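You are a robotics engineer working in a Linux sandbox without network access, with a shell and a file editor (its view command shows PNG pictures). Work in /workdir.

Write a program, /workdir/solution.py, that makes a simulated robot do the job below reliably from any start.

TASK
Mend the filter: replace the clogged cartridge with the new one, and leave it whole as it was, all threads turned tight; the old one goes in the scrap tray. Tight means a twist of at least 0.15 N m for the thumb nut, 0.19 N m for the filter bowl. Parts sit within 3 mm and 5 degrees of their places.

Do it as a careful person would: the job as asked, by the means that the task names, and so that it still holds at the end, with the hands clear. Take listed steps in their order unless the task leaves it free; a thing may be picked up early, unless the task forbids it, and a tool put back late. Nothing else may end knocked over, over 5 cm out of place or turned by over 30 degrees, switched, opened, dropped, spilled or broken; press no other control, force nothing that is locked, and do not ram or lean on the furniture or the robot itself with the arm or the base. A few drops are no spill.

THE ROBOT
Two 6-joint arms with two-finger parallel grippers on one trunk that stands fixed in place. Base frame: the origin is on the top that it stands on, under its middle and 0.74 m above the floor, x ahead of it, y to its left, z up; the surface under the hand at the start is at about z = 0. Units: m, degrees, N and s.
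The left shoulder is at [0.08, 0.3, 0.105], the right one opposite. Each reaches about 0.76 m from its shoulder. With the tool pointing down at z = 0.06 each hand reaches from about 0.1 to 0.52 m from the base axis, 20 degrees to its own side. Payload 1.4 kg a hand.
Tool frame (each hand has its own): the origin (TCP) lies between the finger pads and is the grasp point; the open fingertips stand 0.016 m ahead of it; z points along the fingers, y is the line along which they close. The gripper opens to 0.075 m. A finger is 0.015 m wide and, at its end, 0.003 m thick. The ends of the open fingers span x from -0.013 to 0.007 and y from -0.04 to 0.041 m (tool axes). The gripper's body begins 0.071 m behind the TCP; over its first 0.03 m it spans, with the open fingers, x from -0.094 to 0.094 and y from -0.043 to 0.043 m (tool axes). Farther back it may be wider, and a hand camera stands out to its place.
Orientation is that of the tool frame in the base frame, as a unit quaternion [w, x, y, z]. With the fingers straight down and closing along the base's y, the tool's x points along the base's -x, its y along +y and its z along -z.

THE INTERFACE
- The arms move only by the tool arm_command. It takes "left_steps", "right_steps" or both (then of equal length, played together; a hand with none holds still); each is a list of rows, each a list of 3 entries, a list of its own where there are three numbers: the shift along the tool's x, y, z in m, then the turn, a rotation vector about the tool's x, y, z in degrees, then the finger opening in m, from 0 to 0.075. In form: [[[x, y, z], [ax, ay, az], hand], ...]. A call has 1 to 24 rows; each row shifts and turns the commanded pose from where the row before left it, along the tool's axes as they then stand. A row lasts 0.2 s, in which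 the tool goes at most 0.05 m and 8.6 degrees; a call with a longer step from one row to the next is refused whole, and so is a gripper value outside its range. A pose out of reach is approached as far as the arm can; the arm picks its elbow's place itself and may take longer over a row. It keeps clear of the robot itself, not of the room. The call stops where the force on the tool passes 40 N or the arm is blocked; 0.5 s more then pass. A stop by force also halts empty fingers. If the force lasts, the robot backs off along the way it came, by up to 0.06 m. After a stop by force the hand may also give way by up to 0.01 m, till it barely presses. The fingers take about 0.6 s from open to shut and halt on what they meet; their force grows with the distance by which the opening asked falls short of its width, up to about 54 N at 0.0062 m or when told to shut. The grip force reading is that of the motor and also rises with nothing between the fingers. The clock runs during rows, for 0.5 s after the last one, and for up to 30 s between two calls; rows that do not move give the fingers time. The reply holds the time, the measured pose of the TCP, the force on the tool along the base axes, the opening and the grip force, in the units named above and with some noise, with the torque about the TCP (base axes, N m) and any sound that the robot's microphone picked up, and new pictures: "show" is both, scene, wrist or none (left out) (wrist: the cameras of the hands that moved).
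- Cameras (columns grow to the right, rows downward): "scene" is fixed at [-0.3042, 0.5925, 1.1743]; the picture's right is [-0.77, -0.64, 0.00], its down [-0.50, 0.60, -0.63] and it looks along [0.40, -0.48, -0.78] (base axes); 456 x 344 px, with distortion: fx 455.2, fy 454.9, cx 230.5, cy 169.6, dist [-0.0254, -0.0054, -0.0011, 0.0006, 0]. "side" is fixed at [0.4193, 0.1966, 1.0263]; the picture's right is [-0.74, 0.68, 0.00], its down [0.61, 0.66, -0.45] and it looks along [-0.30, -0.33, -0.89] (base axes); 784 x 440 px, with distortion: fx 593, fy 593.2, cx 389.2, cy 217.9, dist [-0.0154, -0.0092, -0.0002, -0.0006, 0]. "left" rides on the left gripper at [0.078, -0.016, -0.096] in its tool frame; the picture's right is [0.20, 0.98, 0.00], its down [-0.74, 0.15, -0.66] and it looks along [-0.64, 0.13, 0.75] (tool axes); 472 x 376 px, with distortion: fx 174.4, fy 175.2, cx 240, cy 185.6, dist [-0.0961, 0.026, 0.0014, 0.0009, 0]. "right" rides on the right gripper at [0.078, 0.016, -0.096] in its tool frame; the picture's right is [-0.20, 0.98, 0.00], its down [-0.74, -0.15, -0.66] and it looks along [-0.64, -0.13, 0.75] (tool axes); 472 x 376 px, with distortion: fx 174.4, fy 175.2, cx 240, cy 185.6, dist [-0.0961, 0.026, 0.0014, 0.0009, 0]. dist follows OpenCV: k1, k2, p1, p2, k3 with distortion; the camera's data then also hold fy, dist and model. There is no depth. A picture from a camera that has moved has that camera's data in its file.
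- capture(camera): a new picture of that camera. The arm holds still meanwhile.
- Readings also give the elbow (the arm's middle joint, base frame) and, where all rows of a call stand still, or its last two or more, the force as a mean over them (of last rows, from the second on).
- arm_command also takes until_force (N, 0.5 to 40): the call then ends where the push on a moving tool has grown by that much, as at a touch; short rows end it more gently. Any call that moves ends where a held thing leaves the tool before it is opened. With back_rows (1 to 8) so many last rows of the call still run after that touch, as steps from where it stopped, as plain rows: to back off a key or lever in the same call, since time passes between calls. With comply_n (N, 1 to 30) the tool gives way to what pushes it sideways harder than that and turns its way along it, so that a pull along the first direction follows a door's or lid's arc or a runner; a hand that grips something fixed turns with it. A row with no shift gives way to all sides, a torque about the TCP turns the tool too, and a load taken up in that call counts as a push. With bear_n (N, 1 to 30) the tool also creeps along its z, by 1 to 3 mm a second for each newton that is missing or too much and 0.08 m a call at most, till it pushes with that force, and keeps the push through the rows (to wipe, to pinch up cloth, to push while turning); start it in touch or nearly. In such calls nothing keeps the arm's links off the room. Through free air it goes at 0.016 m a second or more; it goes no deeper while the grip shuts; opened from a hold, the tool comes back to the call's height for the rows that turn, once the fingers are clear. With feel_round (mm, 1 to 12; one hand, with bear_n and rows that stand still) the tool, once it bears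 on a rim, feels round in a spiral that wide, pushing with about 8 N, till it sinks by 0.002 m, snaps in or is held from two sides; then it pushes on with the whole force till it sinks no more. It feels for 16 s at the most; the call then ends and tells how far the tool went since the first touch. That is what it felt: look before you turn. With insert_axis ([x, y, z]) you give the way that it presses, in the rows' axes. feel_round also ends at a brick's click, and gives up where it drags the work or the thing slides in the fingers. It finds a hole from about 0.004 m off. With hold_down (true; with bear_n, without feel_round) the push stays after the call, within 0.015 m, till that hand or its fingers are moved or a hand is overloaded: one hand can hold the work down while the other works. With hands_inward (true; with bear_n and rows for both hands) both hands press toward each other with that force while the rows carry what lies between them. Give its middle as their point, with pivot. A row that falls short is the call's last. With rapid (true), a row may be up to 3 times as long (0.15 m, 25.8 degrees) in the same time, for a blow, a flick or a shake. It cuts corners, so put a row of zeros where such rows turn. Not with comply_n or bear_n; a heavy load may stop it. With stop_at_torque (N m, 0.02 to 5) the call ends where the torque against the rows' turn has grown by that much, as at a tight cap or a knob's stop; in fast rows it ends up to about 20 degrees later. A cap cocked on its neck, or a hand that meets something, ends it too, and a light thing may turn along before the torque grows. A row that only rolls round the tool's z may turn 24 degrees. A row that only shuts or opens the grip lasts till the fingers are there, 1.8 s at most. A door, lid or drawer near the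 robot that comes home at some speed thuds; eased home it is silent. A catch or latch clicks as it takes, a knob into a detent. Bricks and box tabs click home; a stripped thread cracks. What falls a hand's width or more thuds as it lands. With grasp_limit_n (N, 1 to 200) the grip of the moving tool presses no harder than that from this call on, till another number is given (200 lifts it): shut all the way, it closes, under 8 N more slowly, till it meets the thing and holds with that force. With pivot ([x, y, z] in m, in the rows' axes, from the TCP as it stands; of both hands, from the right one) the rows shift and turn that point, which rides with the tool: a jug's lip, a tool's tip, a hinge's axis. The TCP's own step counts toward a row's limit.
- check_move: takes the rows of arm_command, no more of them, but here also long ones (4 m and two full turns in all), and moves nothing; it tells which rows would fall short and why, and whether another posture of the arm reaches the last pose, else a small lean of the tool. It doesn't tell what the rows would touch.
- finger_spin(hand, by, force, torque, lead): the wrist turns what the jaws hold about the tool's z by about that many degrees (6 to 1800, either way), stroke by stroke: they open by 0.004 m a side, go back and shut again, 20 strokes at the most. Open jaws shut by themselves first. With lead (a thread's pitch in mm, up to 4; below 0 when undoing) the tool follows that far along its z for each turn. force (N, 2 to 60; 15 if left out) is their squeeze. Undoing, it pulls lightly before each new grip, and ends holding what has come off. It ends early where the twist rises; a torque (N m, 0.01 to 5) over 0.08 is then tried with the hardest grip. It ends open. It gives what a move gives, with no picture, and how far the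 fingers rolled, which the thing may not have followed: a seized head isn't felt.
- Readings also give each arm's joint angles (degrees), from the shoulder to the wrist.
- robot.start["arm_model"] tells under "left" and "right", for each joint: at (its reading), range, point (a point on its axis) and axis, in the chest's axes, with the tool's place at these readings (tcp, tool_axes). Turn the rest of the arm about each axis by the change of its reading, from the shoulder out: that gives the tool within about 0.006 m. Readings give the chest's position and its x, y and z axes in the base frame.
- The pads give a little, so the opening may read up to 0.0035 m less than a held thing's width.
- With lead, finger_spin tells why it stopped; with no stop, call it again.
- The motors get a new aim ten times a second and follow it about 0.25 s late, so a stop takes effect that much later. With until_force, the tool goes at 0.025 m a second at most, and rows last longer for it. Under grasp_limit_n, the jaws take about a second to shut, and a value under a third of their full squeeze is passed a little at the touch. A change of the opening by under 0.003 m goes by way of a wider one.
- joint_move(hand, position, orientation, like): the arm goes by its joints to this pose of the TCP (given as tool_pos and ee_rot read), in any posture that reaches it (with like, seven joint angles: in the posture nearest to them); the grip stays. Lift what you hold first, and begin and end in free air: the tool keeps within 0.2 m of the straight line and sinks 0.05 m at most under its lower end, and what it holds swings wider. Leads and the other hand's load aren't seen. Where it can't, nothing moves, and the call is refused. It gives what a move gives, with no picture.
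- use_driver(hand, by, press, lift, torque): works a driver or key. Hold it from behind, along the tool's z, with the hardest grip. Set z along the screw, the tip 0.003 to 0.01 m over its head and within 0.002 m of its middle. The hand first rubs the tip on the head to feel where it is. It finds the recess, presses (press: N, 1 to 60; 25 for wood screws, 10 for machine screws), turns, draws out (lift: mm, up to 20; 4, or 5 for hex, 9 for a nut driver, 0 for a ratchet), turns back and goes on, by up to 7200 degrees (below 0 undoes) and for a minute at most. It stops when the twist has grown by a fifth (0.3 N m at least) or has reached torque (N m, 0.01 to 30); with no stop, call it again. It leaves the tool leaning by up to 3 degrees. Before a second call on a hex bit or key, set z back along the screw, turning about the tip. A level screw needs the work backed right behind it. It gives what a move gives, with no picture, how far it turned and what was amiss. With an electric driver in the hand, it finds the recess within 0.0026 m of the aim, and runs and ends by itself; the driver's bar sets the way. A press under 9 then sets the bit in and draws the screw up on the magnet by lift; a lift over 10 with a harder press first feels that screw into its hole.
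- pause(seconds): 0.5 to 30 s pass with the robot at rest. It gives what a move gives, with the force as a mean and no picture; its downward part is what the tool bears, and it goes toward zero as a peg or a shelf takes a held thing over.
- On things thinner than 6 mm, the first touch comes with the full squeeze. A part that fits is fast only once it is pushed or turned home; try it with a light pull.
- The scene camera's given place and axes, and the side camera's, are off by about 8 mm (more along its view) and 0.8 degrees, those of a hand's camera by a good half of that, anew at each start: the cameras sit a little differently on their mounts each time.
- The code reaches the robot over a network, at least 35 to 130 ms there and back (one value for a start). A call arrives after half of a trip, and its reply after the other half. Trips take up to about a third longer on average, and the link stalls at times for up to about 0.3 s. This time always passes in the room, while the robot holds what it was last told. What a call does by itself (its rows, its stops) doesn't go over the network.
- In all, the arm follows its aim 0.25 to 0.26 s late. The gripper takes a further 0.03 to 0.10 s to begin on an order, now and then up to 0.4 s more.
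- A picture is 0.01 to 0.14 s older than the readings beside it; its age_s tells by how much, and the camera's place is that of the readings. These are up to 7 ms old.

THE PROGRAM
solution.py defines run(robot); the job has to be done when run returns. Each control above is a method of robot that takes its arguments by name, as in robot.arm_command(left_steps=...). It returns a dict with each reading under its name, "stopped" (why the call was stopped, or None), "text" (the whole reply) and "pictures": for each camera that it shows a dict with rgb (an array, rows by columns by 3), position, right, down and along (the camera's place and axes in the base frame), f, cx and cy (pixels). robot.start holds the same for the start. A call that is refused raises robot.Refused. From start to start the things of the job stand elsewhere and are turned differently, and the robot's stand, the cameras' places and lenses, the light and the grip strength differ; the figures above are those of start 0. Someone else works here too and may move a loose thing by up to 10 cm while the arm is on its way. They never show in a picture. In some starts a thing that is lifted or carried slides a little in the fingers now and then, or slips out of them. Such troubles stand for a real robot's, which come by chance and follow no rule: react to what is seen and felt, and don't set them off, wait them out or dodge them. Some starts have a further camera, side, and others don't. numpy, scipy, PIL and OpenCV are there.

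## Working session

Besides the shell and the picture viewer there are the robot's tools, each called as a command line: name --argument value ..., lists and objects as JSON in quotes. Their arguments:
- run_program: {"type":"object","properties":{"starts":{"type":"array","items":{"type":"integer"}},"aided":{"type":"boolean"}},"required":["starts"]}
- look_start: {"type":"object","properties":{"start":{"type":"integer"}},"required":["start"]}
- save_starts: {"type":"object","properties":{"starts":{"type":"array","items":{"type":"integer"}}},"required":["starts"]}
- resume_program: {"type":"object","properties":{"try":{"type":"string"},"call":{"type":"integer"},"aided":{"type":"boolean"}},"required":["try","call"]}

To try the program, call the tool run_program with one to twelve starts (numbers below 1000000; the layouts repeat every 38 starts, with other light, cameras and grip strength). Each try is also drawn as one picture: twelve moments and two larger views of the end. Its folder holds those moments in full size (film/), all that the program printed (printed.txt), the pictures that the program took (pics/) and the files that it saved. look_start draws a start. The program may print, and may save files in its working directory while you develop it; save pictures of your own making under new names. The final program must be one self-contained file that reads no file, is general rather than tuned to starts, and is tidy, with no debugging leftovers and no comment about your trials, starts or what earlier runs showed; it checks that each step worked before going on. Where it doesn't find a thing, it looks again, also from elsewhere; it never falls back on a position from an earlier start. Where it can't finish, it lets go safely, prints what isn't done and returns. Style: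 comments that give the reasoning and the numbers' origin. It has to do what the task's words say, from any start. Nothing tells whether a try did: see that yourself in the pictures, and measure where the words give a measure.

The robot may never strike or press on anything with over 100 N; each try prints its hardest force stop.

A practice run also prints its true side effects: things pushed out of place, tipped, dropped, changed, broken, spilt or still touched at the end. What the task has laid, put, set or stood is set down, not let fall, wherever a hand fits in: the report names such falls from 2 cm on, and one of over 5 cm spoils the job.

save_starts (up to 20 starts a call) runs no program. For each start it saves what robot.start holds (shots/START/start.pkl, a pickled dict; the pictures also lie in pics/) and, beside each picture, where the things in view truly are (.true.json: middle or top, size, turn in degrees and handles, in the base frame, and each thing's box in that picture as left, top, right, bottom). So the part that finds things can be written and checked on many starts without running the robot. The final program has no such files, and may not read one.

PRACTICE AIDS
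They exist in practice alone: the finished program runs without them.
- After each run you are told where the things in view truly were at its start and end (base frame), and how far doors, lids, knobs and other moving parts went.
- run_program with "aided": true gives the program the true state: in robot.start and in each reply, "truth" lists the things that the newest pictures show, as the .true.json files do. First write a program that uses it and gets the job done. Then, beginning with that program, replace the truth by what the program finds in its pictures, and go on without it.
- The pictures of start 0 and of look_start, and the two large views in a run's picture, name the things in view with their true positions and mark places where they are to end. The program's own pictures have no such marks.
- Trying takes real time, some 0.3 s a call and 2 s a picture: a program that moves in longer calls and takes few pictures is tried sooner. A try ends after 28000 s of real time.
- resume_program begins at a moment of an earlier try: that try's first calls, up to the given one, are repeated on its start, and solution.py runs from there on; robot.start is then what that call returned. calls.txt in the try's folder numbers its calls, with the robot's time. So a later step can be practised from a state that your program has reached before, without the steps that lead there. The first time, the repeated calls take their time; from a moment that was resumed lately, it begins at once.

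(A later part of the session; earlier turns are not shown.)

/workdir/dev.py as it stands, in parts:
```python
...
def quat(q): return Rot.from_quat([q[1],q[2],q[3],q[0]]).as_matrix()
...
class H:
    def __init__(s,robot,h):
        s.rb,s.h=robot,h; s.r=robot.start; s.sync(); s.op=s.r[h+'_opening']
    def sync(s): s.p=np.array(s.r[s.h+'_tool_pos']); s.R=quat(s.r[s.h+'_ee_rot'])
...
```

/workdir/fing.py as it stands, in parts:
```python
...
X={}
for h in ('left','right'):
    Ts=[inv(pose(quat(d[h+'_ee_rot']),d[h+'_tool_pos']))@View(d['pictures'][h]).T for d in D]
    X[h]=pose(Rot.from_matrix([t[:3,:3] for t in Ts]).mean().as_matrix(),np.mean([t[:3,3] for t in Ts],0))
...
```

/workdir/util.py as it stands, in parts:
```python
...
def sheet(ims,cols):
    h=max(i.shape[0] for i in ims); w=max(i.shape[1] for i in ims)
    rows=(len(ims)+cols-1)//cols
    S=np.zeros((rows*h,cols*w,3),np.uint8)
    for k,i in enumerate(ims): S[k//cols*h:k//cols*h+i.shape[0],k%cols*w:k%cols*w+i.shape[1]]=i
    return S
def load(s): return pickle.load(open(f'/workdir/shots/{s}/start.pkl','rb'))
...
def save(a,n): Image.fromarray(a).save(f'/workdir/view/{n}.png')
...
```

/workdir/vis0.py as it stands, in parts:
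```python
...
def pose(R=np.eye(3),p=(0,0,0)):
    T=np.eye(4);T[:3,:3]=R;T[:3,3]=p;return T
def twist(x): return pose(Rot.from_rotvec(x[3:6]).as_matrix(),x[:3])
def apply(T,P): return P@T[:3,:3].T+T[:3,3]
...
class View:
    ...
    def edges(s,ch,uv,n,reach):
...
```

View /workdir/view/w.png

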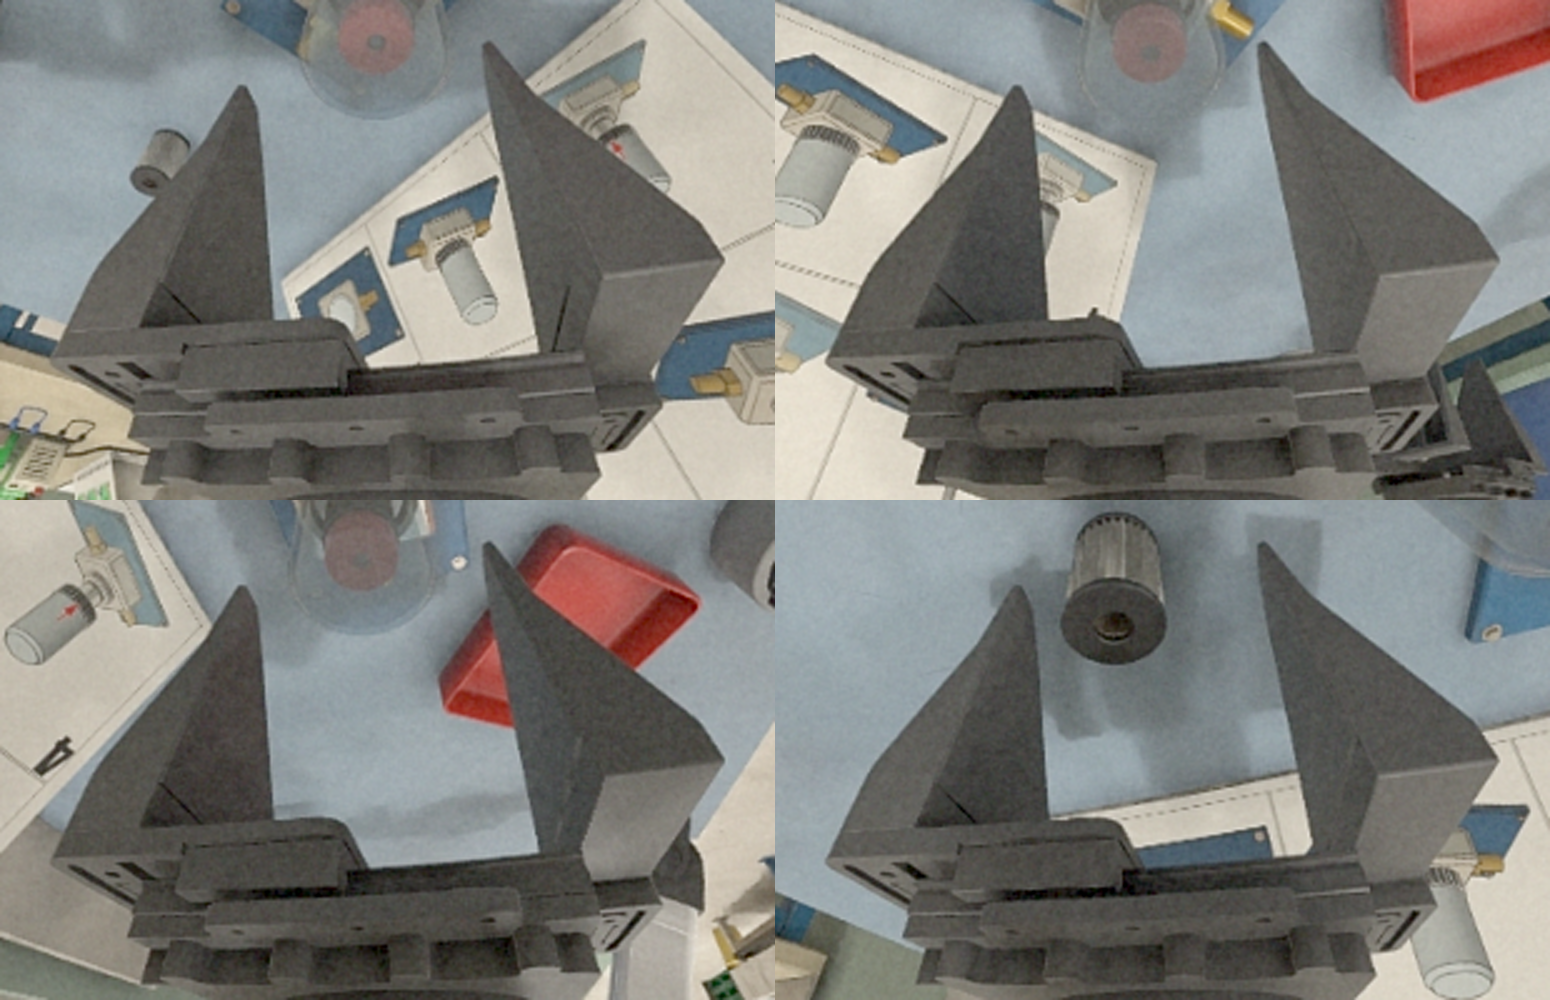

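```bash
cd /workdir && cat > fba.py <<'E'
from fing import *
from scipy.sparse import lil_matrix
V0=np.array([[-47,0,-45],[-3,0,16],[6.5,2,16],[6.4,7.8,-5.7],[6.4,24.5,-45],[6.4,25,-60.]])
SEG=[(0,1,.12,.93),(2,3,.15,.85),(3,4,.08,.92),(4,5,.2,.85)]
def pts(V,op):
    P=[];Q=[];S=[];I=[]
    for s in(-1,1):
        W=(V/1000+[0,op/2,0])*[1,s,1]
        for k,(i,j,a,b) in enumerate(SEG):
            n=[30,8,24,5][k]
            for t in np.linspace(a,b,n): P.append(W[i]*(1-t)+W[j]*t);Q.append(W[j]-W[i]);S.append(s);I.append(k+(s>0)*4)
    return np.array(P),np.array(Q),np.array(S),np.array(I)
items=[]
for s,d in enumerate(D):
    for h in('left','right'): items.append((View(d['pictures'][h]),h,d[h+'_opening'],2*s+(h=='right')))
for run in('003','008','009','011'):
    L=pickle.load(open(f'runs/{run}_start0/log.pkl','rb'));op=None;k=0
    for l in L:
        op=l[3].get('right_opening',op);g=l[3].get('right_grip_force',None) if 'right_opening' in l[3] else g
        if l[3].get('pictures') and op is not None and g<1 and op>.02:
            k+=1
            if k%2==0 or op<.07: items.append((View(l[3]['pictures']['right']),'right',op,1))
print(len(items),sorted(round(i[2],3) for i in items[76:]))
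free=[(0,0),(1,0),(2,0),(2,1),(3,0),(3,1),(4,0),(4,1),(5,1)]
def mkV(a):
    V=V0.copy()
    for f,x in zip(free,a): V[f]+=x
    return V
sig=np.array([.002,.002,.004,.006,.006,.006])
def meas(it,V,x,reach):
    v,h,op,_=it;P,Q,S,I=pts(V,op);T=inv(X[h]@twist(x));uv=v.px(apply(T,P));tan=v.px(apply(T,P+Q*.01))-uv
    n=tan[:,::-1]*[1,-1]*-S[:,None];n/=np.linalg.norm(n,axis=1,keepdims=True)
    n=-n
    d,g=v.edges(-v.ch['gray'],uv,n,reach);return uv+n*d[:,None],n,np.clip((g-5)/15,0,1)
def res(it,V,x,m):
    v,h,op,_=it;return ((v.px(apply(inv(X[h]@twist(x)),pts(V,op)[0]))-m[0])*m[1]).sum(1)
a=np.zeros(len(free));xs=np.zeros((76,7))
for outer,reach in enumerate((10,10,6,6,4,3,2,2,2,2)):
    V=mkV(a);N=len(a)+76*7;H=np.zeros((N,N));g=np.zeros(N);R=[]
    for it in items:
        x=xs[it[3]];m=meas(it,V,x[:6],reach);r=res(it,V,x[:6],m)+x[6]
        J=np.array([(res(it,mkV(a+e*.01),x[:6],m)+x[6]-r)/.01 for e in np.eye(len(a))]+[(res(it,V,x[:6]+e*1e-5,m)+x[6]-r)/1e-5 for e in np.eye(6)]+[r*0+1]).T
        w=m[2]/(1+(r/(reach*.2))**2);ix=np.r_[:len(a),len(a)+it[3]*7+np.arange(7)]
        H[np.ix_(ix,ix)]+=J.T@(J*w[:,None]);g[ix]+=J.T@(w*r);R.append(np.where(m[2]>.5,r,np.nan))
    pr=np.r_[np.full(len(a),1/5.**2 if outer>1 else 1e4),np.tile(1/np.r_[sig,.15]**2,76)]
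    d=-np.linalg.solve(H+np.diag(pr),g+pr*np.r_[a,xs.ravel()]);a+=d[:len(a)];xs+=d[len(a):].reshape(76,7)
    print(outer,np.nanmedian(abs(np.array(R))),a)
print(mkV(a));R=np.array(R);print(np.nanmedian(R[:76],0));print(np.nanmedian(abs(R),1))
S=np.r_[[1000]*3,[57.3]*3,1]
print('mean L',xs[0::2].mean(0)*S,'R',xs[1::2].mean(0)*S,'std',xs.std(0)*S,'max',abs(xs).max(0)*S);print(xs[:4]*S)
ims=[]
for it in items[:6]+items[-2:]:
    v,h,op,k=it;im=cv2.resize(v.rgb,None,fx=3,fy=3,interpolation=cv2.INTER_CUBIC)
    for p in v.px(apply(inv(X[h]@twist(xs[k,:6])),pts(mkV(a),op)[0])): cv2.circle(im,tuple(np.int32((p+.5)*3-.5)),1,(0,255,0),-1)
    ims.append(cv2.resize(im[400:900,200:1220],None,fx=.75,fy=.75,interpolation=cv2.INTER_AREA))
save(sheet(ims,2),'w');pickle.dump((mkV(a),xs),open('fba.pkl','wb'))
E
time python fba.py
```

```text
left [ 78.16 -16.2  -95.83] [0.62 0.74 0.35]
[[ 20.29  97.92  -0.01]
 [-73.83  15.29 -65.69]
 [-64.32  13.33  75.4 ]]
right [ 78.15  16.26 -96.52] [0.74 0.42 0.6 ]
[[-20.29  97.92  -0.01]
 [-73.85 -15.31 -65.67]
 [-64.3  -13.32  75.42]]
103 [0.03, 0.04, 0.04, 0.04, 0.04, 0.05, 0.05, 0.05, 0.05, 0.05, 0.05, 0.051, 0.051, 0.051, 0.051, 0.051, 0.075, 0.075, 0.075, 0.075, 0.075, 0.075, 0.075, 0.075, 0.075, 0.075, 0.075]
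0 2.385319456458086 [-0.   -0.01  0.03  0.03 -0.01 -0.02 -0.02 -0.02  0.02]
1 0.6756576065010312 [-0.01 -0.02  0.05  0.04 -0.01 -0.03 -0.02 -0.02  0.03]
2 0.5311373993602002 [-3.37 -4.65  2.22  1.01  2.97 -2.29  2.47 -2.19  0.43]
3 0.2714776536266371 [-3.43 -6.02  2.2   1.21  3.21 -2.26  3.59 -3.13  0.65]
4 0.23457327063511094 [-3.51 -6.44  1.81  1.18  2.64 -2.34  3.65 -3.94  0.32]
5 0.21816047090296098 [-3.9  -6.78  1.15  1.1   1.77 -2.38  3.26 -4.54 -0.26]
6 0.20116989792279935 [-4.3  -6.89  0.46  0.96  0.76 -2.42  2.6  -4.98 -0.94]
7 0.1963220469952238 [-4.46 -6.8   0.25  0.91  0.46 -2.42  2.46 -5.17 -1.09]
8 0.18880259277113615 [-4.57 -6.73  0.16  0.88  0.34 -2.4   2.4  -5.24 -1.15]
9 0.18510910144296694 [-4.63 -6.68  0.13  0.86  0.29 -2.39  2.38 -5.27 -1.15]
[[-51.63   0.   -45.  ]
 [ -9.68   0.    16.  ]
 [  6.63   2.86  16.  ]
 [  6.69   5.41  -5.7 ]
 [  8.78  19.23 -45.  ]
 [  6.4   23.85 -60.  ]]
[ 0.87  0.69  0.6   0.55  0.42  0.15  0.15  0.17  0.23  0.24  0.12  0.13  0.1   0.09  0.07  0.05  0.02 -0.   -0.02 -0.03 -0.02 -0.08 -0.14 -0.12 -0.14 -0.14 -0.12 -0.    0.06  0.2   0.34  0.23  0.07
 -0.05 -0.19 -0.32 -0.46 -0.62 -0.1   0.09  0.11  0.12  0.11  0.16  0.15  0.15  0.11  0.08  0.1   0.09  0.06  0.03  0.04  0.04  0.04  0.02  0.02  0.02 -0.01  0.   -0.01 -0.03 -0.97  0.1   0.6   0.87
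  0.08  0.86  0.41  0.19  0.14 -0.01  0.04  0.02  0.03  0.01  0.03 -0.01 -0.01  0.    0.02  0.03 -0.02 -0.04 -0.04 -0.04 -0.06 -0.09 -0.12 -0.14 -0.13 -0.1  -0.09 -0.04  0.02  0.15  0.28  0.38  0.26
  0.12 -0.03 -0.18 -0.29 -0.47 -0.62 -0.11  0.01  0.05  0.06  0.08  0.06  0.03  0.04  0.02  0.03  0.02  0.03  0.02  0.01  0.01 -0.01 -0.   -0.02 -0.05 -0.05 -0.05 -0.07 -0.07 -0.07 -0.55 -0.19  0.34
  0.66  0.22]
[0.13 0.25 0.28 0.17 0.14 0.14 0.14 0.18 0.17 0.2  0.13 0.14 0.19 0.16 0.11 0.18 0.18 0.08 0.19 0.16 0.16 0.2  0.19 0.1  0.19 0.18 0.13 0.17 0.17 0.18 0.17 0.16 0.18 0.14 0.14 0.15 0.16 0.2  0.11
 0.18 0.12 0.12 0.19 0.17 0.19 0.26 0.17 0.15 0.19 0.13 0.13 0.21 0.15 0.18 0.15 0.22 0.14 0.14 0.18 0.22 0.19 0.24 0.23 0.16 0.15 0.13 0.23 0.13 0.15 0.12 0.22 0.14 0.18 0.26 0.16 0.18 0.21 0.22
 0.19 0.18 0.18 0.61 0.18 0.2  0.19 0.22 0.25 0.21 0.18 0.21 0.21 0.25 0.25 0.24 0.22 0.21 0.27 0.26 0.18 0.49 0.42 0.5  0.35]
mean L [ 0.64 -1.28  3.01  0.1   0.05 -0.18 -0.01] R [ 0.37 -1.87  2.91  0.12  0.1   0.3  -0.02] std [2.3  2.37 4.92 0.15 0.19 0.29 0.04] max [ 6.47  7.4  11.94  0.37  0.49  0.54  0.12]
[[ 3.45 -2.2  11.58  0.24  0.06 -0.54 -0.06]
 [ 0.71  0.89  1.92  0.33 -0.24  0.48 -0.12]
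 [ 0.04  2.16 -2.1  -0.08  0.1  -0.03  0.06]
 [-0.12 -3.77  7.1   0.25  0.1   0.38 -0.06]]
real	0m19.951s
user	0m18.538s
sys	0m1.186s
```

View /workdir/view/w.png

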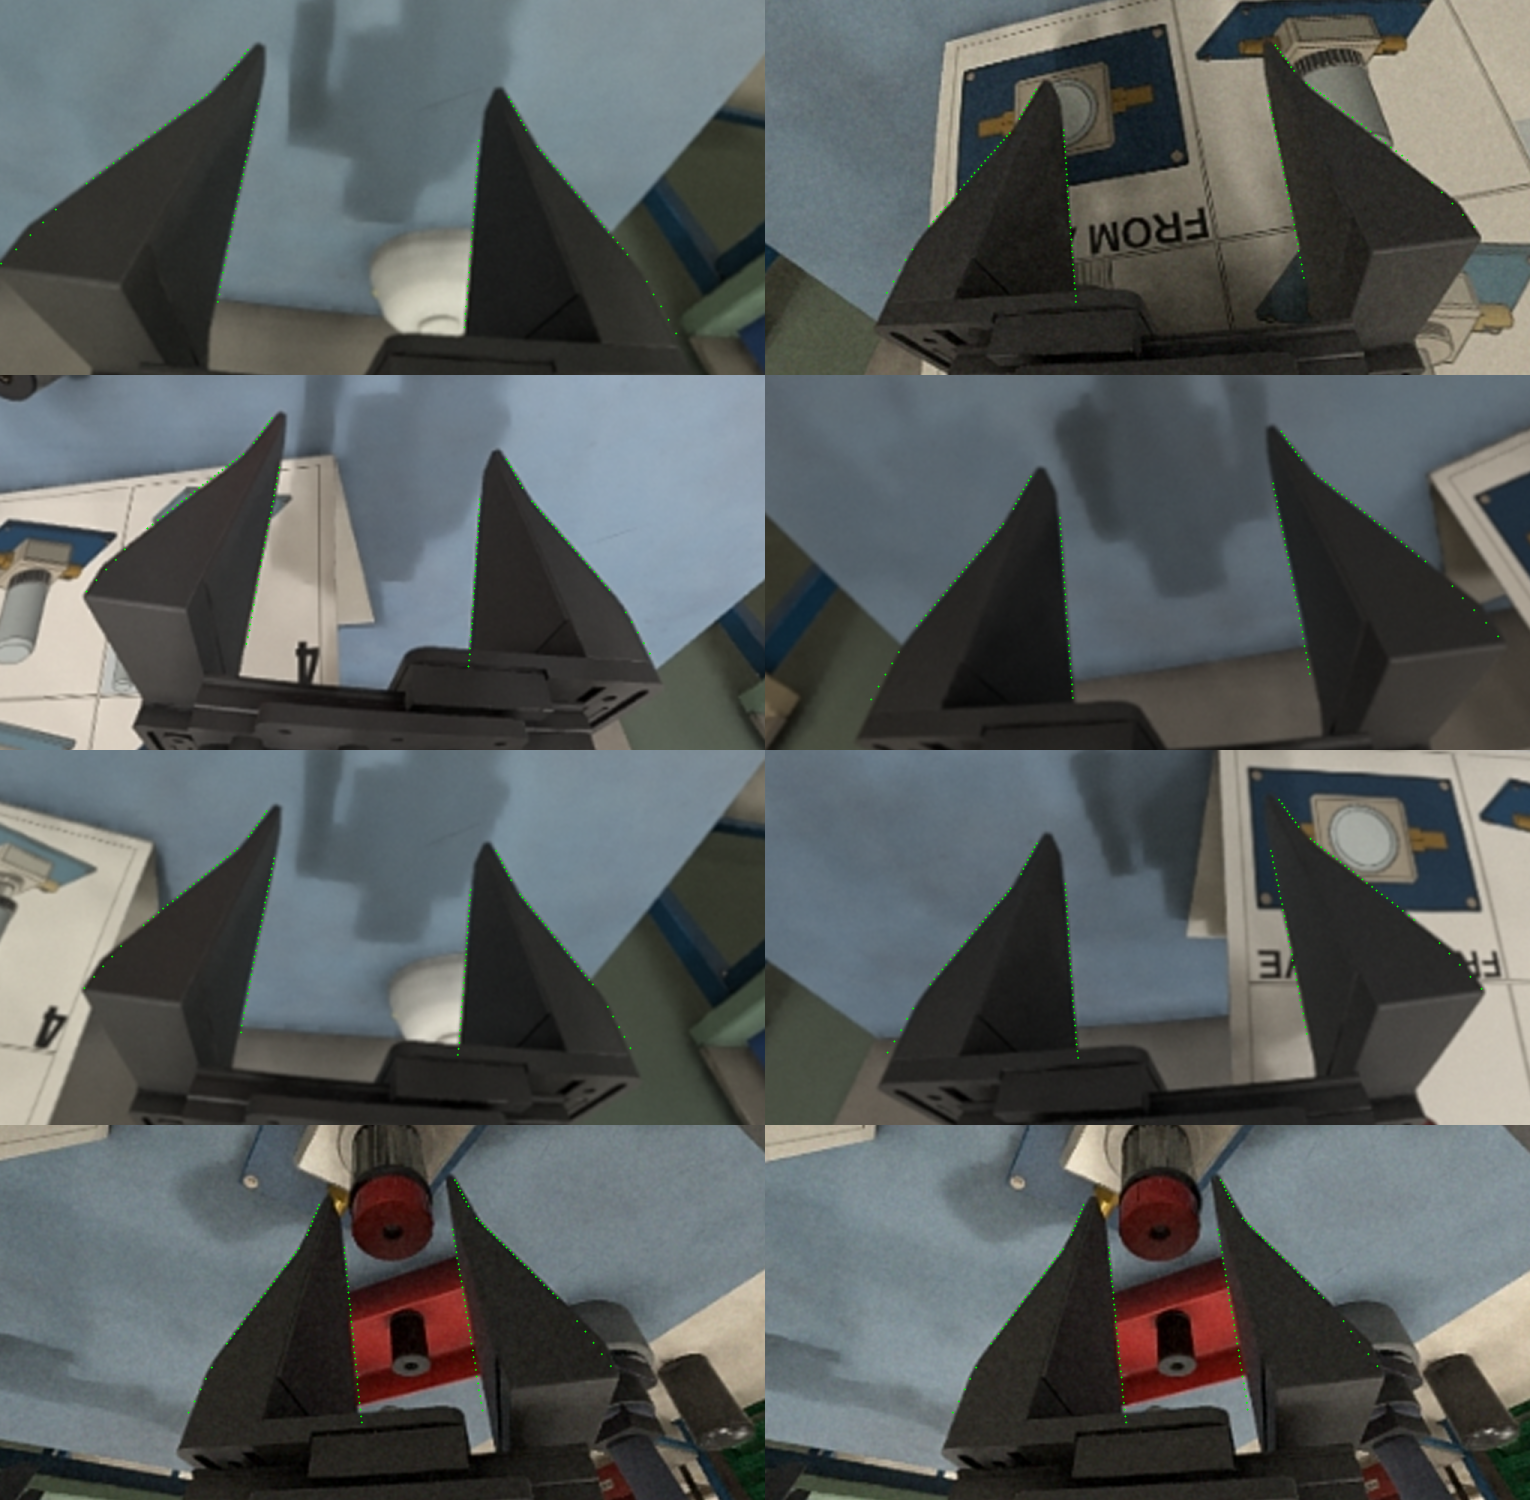

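```bash
cd /workdir && python - <<'E'
import re
s=open('fba.py').read()
s=s.replace("V0=np.array([[-47,0,-45],[-3,0,16],[6.5,2,16],[6.4,7.8,-5.7],[6.4,24.5,-45],[6.4,25,-60.]])","V0=np.array([[-51,0,-45],[-9.7,0,16],[6.6,2.9,16],[6.6,5.4,-3.7],[6.6,23,-50],[6.4,25,-60.]])")
s=s.replace("SEG=[(0,1,.12,.93),(2,3,.15,.85),(3,4,.08,.92),(4,5,.2,.85)]","SEG=[(0,1,.22,.88),(2,3,.2,.75),(3,4,.1,.88)]").replace("n=[30,8,24,5][k]","n=[24,8,28][k]")
s=s.replace("free=[(0,0),(1,0),(2,0),(2,1),(3,0),(3,1),(4,0),(4,1),(5,1)]","free=[(0,0),(1,0),(2,0),(2,1),(3,0),(3,1),(4,0),(4,1),(0,1),(1,1)]")
s=s.replace("(10,10,6,6,4,3,2,2,2,2)","(10,10,6,6,4,3,2,2,2,2,2,2,2,2)").replace("[.002,.002,.004,.006,.006,.006]","[.0022,.0022,.005,.006,.006,.006]").replace("if outer>1 else","if outer>0 else")
s=s.replace("items=[]","M_=np.diag([1,-1,1,1.]);X['right'][:3,3]=[.07815,.01623,-.0962];X['left'][:3,3]=[.07815,-.01623,-.0962]\nitems=[]")
open('fba.py','w').write(s)
E
python fba.py | tail -32; python - <<'E'
import sys; sys.path.insert(0,'/workdir')
from util import *; from vis0 import *; from dev import quat
np.set_printoptions(suppress=True,linewidth=200,precision=4)
L=pickle.load(open('/workdir/runs/003_start0/log.pkl','rb'))
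for l in L:
    r=l[3]
    if r.get('pictures') and 'right_ee_rot' in r:
        c=r['pictures']['right'];T=inv(pose(quat(r['right_ee_rot']),r['right_tool_pos']))@View(c).T
        print(T[:3,3]*1000,T[:3,2],c['age_s'])
print({k:v for k,v in c.items() if k!='rgb'})
E
```

```text
0 1.9658113121986465 [-0.    0.    0.    0.   -0.01 -0.01  0.01  0.01  0.01  0.  ]
1 0.3502664960442978 [-13.39  -1.88  -2.81   0.81  -3.43   1.61  -2.79   2.35   2.87  -0.06]
2 0.13061003811647115 [-16.39  -2.98  -3.36   1.18  -3.7    1.73  -3.23   2.73   3.5   -0.  ]
3 0.08832344549660129 [-16.89  -3.35  -3.53   1.27  -3.77   1.74  -3.39   2.82   3.58   0.02]
4 0.08528887446116909 [-16.86  -3.38  -3.52   1.28  -3.75   1.7   -3.35   2.75   3.59   0.04]
5 0.08305173906694888 [-16.74  -3.29  -3.45   1.27  -3.72   1.66  -3.26   2.65   3.59   0.05]
6 0.0802538133304731 [-16.35  -2.89  -3.27   1.25  -3.59   1.57  -3.05   2.48   3.58   0.04]
7 0.07985332894743317 [-16.22  -2.77  -3.21   1.24  -3.55   1.53  -2.98   2.43   3.57   0.04]
8 0.07914926169448365 [-16.15  -2.72  -3.19   1.23  -3.53   1.51  -2.94   2.4    3.57   0.04]
9 0.0786385211494253 [-16.11  -2.7   -3.18   1.22  -3.52   1.5   -2.92   2.38   3.57   0.04]
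10 0.07882628648775236 [-16.1   -2.69  -3.17   1.22  -3.51   1.5   -2.92   2.38   3.56   0.04]
11 0.07858476240439294 [-16.09  -2.69  -3.17   1.22  -3.51   1.5   -2.91   2.37   3.56   0.04]
12 0.07847350087182156 [-16.09  -2.68  -3.17   1.22  -3.51   1.5   -2.91   2.37   3.56   0.04]
13 0.07825992026104919 [-16.09  -2.68  -3.17   1.22  -3.51   1.5   -2.91   2.37   3.56   0.04]
[[-67.09   3.56 -45.  ]
 [-12.38   0.04  16.  ]
 [  3.43   4.12  16.  ]
 [  3.09   6.9   -3.7 ]
 [  3.69  25.37 -50.  ]
 [  6.4   25.   -60.  ]]
[ 0.03  0.04  0.07  0.03  0.04  0.04  0.03  0.05  0.03  0.01  0.01  0.02  0.04  0.03 -0.01 -0.   -0.01  0.02 -0.01 -0.01 -0.01 -0.01  0.03  0.11  0.19  0.09  0.02 -0.07 -0.13 -0.21 -0.32 -0.39  0.05
  0.07  0.04  0.05  0.06  0.06  0.06  0.05  0.04  0.05  0.05  0.03  0.03  0.03  0.05  0.04  0.02  0.    0.02  0.01  0.   -0.01 -0.01 -0.03 -0.03 -0.01  0.08  0.15 -0.02 -0.01 -0.02  0.01 -0.01 -0.02
 -0.   -0.01 -0.04 -0.02 -0.02  0.01  0.   -0.03 -0.03 -0.03  0.02 -0.02 -0.05 -0.05 -0.04 -0.   -0.    0.08  0.18  0.11  0.06 -0.04 -0.14 -0.21 -0.32 -0.42  0.04  0.07  0.07  0.04  0.04  0.05  0.01
  0.03  0.02  0.01  0.03  0.01 -0.   -0.   -0.   -0.02 -0.02 -0.03 -0.05 -0.06 -0.04 -0.04 -0.05 -0.07 -0.07 -0.07 -0.02  0.1 ]
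[0.07 0.1  0.1  0.07 0.07 0.06 0.06 0.07 0.07 0.07 0.06 0.07 0.08 0.09 0.05 0.1  0.06 0.08 0.11 0.06 0.06 0.07 0.08 0.08 0.09 0.11 0.06 0.07 0.08 0.09 0.07 0.05 0.07 0.05 0.06 0.08 0.06 0.09 0.05
 0.1  0.1  0.07 0.12 0.07 0.06 0.1  0.09 0.08 0.08 0.06 0.06 0.07 0.07 0.1  0.06 0.07 0.08 0.09 0.06 0.07 0.1  0.07 0.12 0.06 0.07 0.05 0.07 0.08 0.08 0.07 0.1  0.06 0.07 0.11 0.1  0.08 0.08 0.11
 0.1  0.1  0.1  0.12 0.1  0.09 0.11 0.1  0.11 0.06 0.08 0.07 0.09 0.07 0.07 0.07 0.07 0.08 0.1  0.11 0.15 0.08 0.07 0.08 0.09]
mean L [-0.02 -0.77  4.4   0.02  0.05  0.06 -0.  ] R [ 1.1  -1.12  3.8   0.06  0.11  0.05  0.01] std [2.5  2.56 5.16 0.14 0.18 0.18 0.05] max [ 6.23  6.91 13.3   0.34  0.44  0.42  0.33]
[[ 2.94 -1.63 13.3   0.2   0.02 -0.35 -0.05]
 [ 1.49  0.8   3.82  0.27 -0.34 -0.06  0.33]
 [-0.79  2.72 -1.12 -0.2   0.15  0.27  0.05]
 [ 0.61 -2.97  8.35  0.18  0.08  0.13 -0.05]]
[ 78.5182  16.7416 -96.7152] [-0.6415 -0.1331  0.7555] 0.024
[ 78.0997  16.5061 -96.6746] [-0.6424 -0.132   0.7549] 0.03
[ 78.0542  16.3337 -96.6012] [-0.6431 -0.1307  0.7546] 0.032
[ 78.5216  16.5197 -96.7195] [-0.6423 -0.133   0.7548] 0.037
[ 78.8613  16.1713 -96.71  ] [-0.643  -0.1332  0.7542] 0.042
[ 78.1377  16.8002 -96.8706] [-0.6424 -0.1319  0.755 ] 0.018
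[ 78.128   16.5602 -96.5993] [-0.6444 -0.1327  0.7531] 0.034
[ 77.684   16.1201 -96.3428] [-0.6441 -0.1325  0.7534] 0.039
[ 78.0853  17.0065 -96.4721] [-0.6421 -0.1338  0.7548] 0.049
[ 78.1023  17.1597 -96.6122] [-0.6421 -0.1342  0.7548] 0.028
[ 78.2213  16.9183 -96.5851] [-0.6428 -0.132   0.7546] 0.031
[ 78.096   16.9397 -96.6708] [-0.6425 -0.1321  0.7548] 0.022
[ 78.2772  17.1537 -96.7126] [-0.6422 -0.1343  0.7547] 0.025
[ 78.3245  16.7423 -96.5993] [-0.6423 -0.132   0.755 ] 0.038
[ 78.0676  16.678  -96.5961] [-0.6427 -0.1324  0.7546] 0.031
[ 78.4804  16.5785 -96.6813] [-0.6419 -0.1326  0.7553] 0.039
[ 78.3894  16.6854 -96.5719] [-0.6412 -0.1323  0.7558] 0.041
{'position': array([ 0.1564, -0.2985,  0.1574]), 'right': array([0.2056, 0.9787, 0.0008]), 'down': array([ 0.7358, -0.1551,  0.6592]), 'along': array([ 0.6452, -0.1349, -0.752 ]), 'f': 174.4, 'cx': 240.0, 'cy': 185.6, 'fy': 175.2, 'dist': array([-0.0961,  0.026 ,  0.0014,  0.0009,  0.    ]), 'model': 'radial', 'age_s': 0.041}
```

```bash
cd /workdir && python - <<'E'
s=open('fba.py').read()
s=s.replace("V0=np.array([[-51,0,-45],[-9.7,0,16],[6.6,2.9,16],[6.6,5.4,-3.7],[6.6,23,-50],[6.4,25,-60.]])","V0=np.array([[-60,3,-45],[-9.7,0,14],[6.3,4,14],[6.2,6.9,-6],[6.3,24,-50],[6.4,25,-60.]])")
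s=s.replace("(0,1),(1,1)]","(0,1),(1,1),(3,2)]").replace("(2,3,.2,.75)","(2,3,.2,.7)").replace("1/5.**2","1/20.**2")
open('fba.py','w').write(s)
E
python fba.py | tail -26
```

```text
6 0.05896193174985931 [ 0.21  3.14 -0.42 -0.95 -0.05  0.5   0.   -0.75 -0.13 -0.51 -5.67]
7 0.058832142660961054 [ 0.21  3.14 -0.43 -0.94 -0.05  0.5   0.01 -0.76 -0.12 -0.51 -5.67]
8 0.058928528770757965 [ 0.21  3.14 -0.43 -0.94 -0.05  0.5   0.01 -0.76 -0.13 -0.51 -5.67]
9 0.058869308844251775 [ 0.21  3.15 -0.43 -0.94 -0.05  0.5   0.01 -0.76 -0.13 -0.51 -5.67]
10 0.05897512945934174 [ 0.21  3.15 -0.43 -0.94 -0.05  0.5   0.01 -0.76 -0.12 -0.51 -5.67]
11 0.059109061476563786 [ 0.22  3.15 -0.43 -0.94 -0.05  0.5   0.01 -0.76 -0.13 -0.51 -5.67]
12 0.05879192128644231 [ 0.22  3.14 -0.43 -0.94 -0.05  0.5   0.01 -0.76 -0.13 -0.51 -5.67]
13 0.05910747522222067 [ 0.22  3.15 -0.43 -0.94 -0.05  0.5   0.01 -0.76 -0.13 -0.51 -5.67]
[[-59.78   2.87 -45.  ]
 [ -6.55  -0.51  14.  ]
 [  5.87   3.06  14.  ]
 [  6.15   7.4  -11.67]
 [  6.31  23.24 -50.  ]
 [  6.4   25.   -60.  ]]
[ 0.08  0.06  0.06  0.05  0.04  0.05  0.04  0.    0.    0.01  0.02  0.   -0.03 -0.03 -0.04 -0.02 -0.04 -0.05 -0.06 -0.06 -0.03  0.03  0.16  0.29 -0.01  0.02 -0.01  0.   -0.01  0.02  0.01  0.   -0.01
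  0.01 -0.01  0.    0.01  0.01  0.   -0.01 -0.    0.01  0.02  0.01  0.    0.01  0.01  0.03  0.03  0.02  0.    0.03  0.03  0.02  0.01  0.02  0.04  0.02  0.01  0.02  0.02  0.02 -0.01 -0.   -0.   -0.01
 -0.02 -0.04 -0.04 -0.01 -0.01 -0.04 -0.06 -0.05 -0.04 -0.06 -0.09 -0.08 -0.09 -0.06 -0.05  0.    0.15  0.26  0.01  0.01  0.01 -0.   -0.   -0.    0.    0.   -0.02 -0.02 -0.01 -0.01 -0.01 -0.02 -0.
 -0.01 -0.01 -0.   -0.01 -0.01 -0.02 -0.01 -0.   -0.02 -0.01 -0.03 -0.02 -0.03 -0.03 -0.02 -0.02 -0.02 -0.01 -0.03 -0.01 -0.02]
[0.06 0.06 0.07 0.03 0.06 0.08 0.05 0.06 0.05 0.05 0.05 0.08 0.05 0.08 0.04 0.07 0.05 0.07 0.08 0.04 0.04 0.06 0.08 0.08 0.06 0.1  0.06 0.05 0.09 0.08 0.05 0.05 0.05 0.04 0.05 0.08 0.04 0.07 0.04
 0.06 0.07 0.07 0.09 0.05 0.04 0.08 0.08 0.05 0.08 0.04 0.05 0.06 0.05 0.09 0.06 0.06 0.05 0.09 0.04 0.06 0.06 0.07 0.1  0.04 0.04 0.05 0.05 0.08 0.07 0.06 0.08 0.04 0.04 0.13 0.08 0.05 0.05 0.06
 0.06 0.05 0.06 0.05 0.05 0.05 0.05 0.05 0.07 0.03 0.04 0.04 0.06 0.09 0.08 0.07 0.04 0.05 0.07 0.05 0.1  0.13 0.05 0.11 0.04]
mean L [ 0.48  0.16  0.26 -0.02  0.08  0.05 -0.  ] R [ 0.6  -0.18 -0.33  0.02  0.08  0.06  0.  ] std [2.42 2.55 5.11 0.14 0.17 0.19 0.03] max [ 6.7   5.92 10.3   0.3   0.42  0.42  0.07]
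[[ 3.42 -0.7   9.03  0.15  0.05 -0.37 -0.05]
 [ 0.63  1.91 -1.35 -0.07 -0.22 -0.11  0.02]
 [-0.3   3.62 -5.2  -0.23  0.19  0.27  0.05]
 [ 0.1  -1.99  4.15  0.15  0.06  0.14 -0.05]]
```

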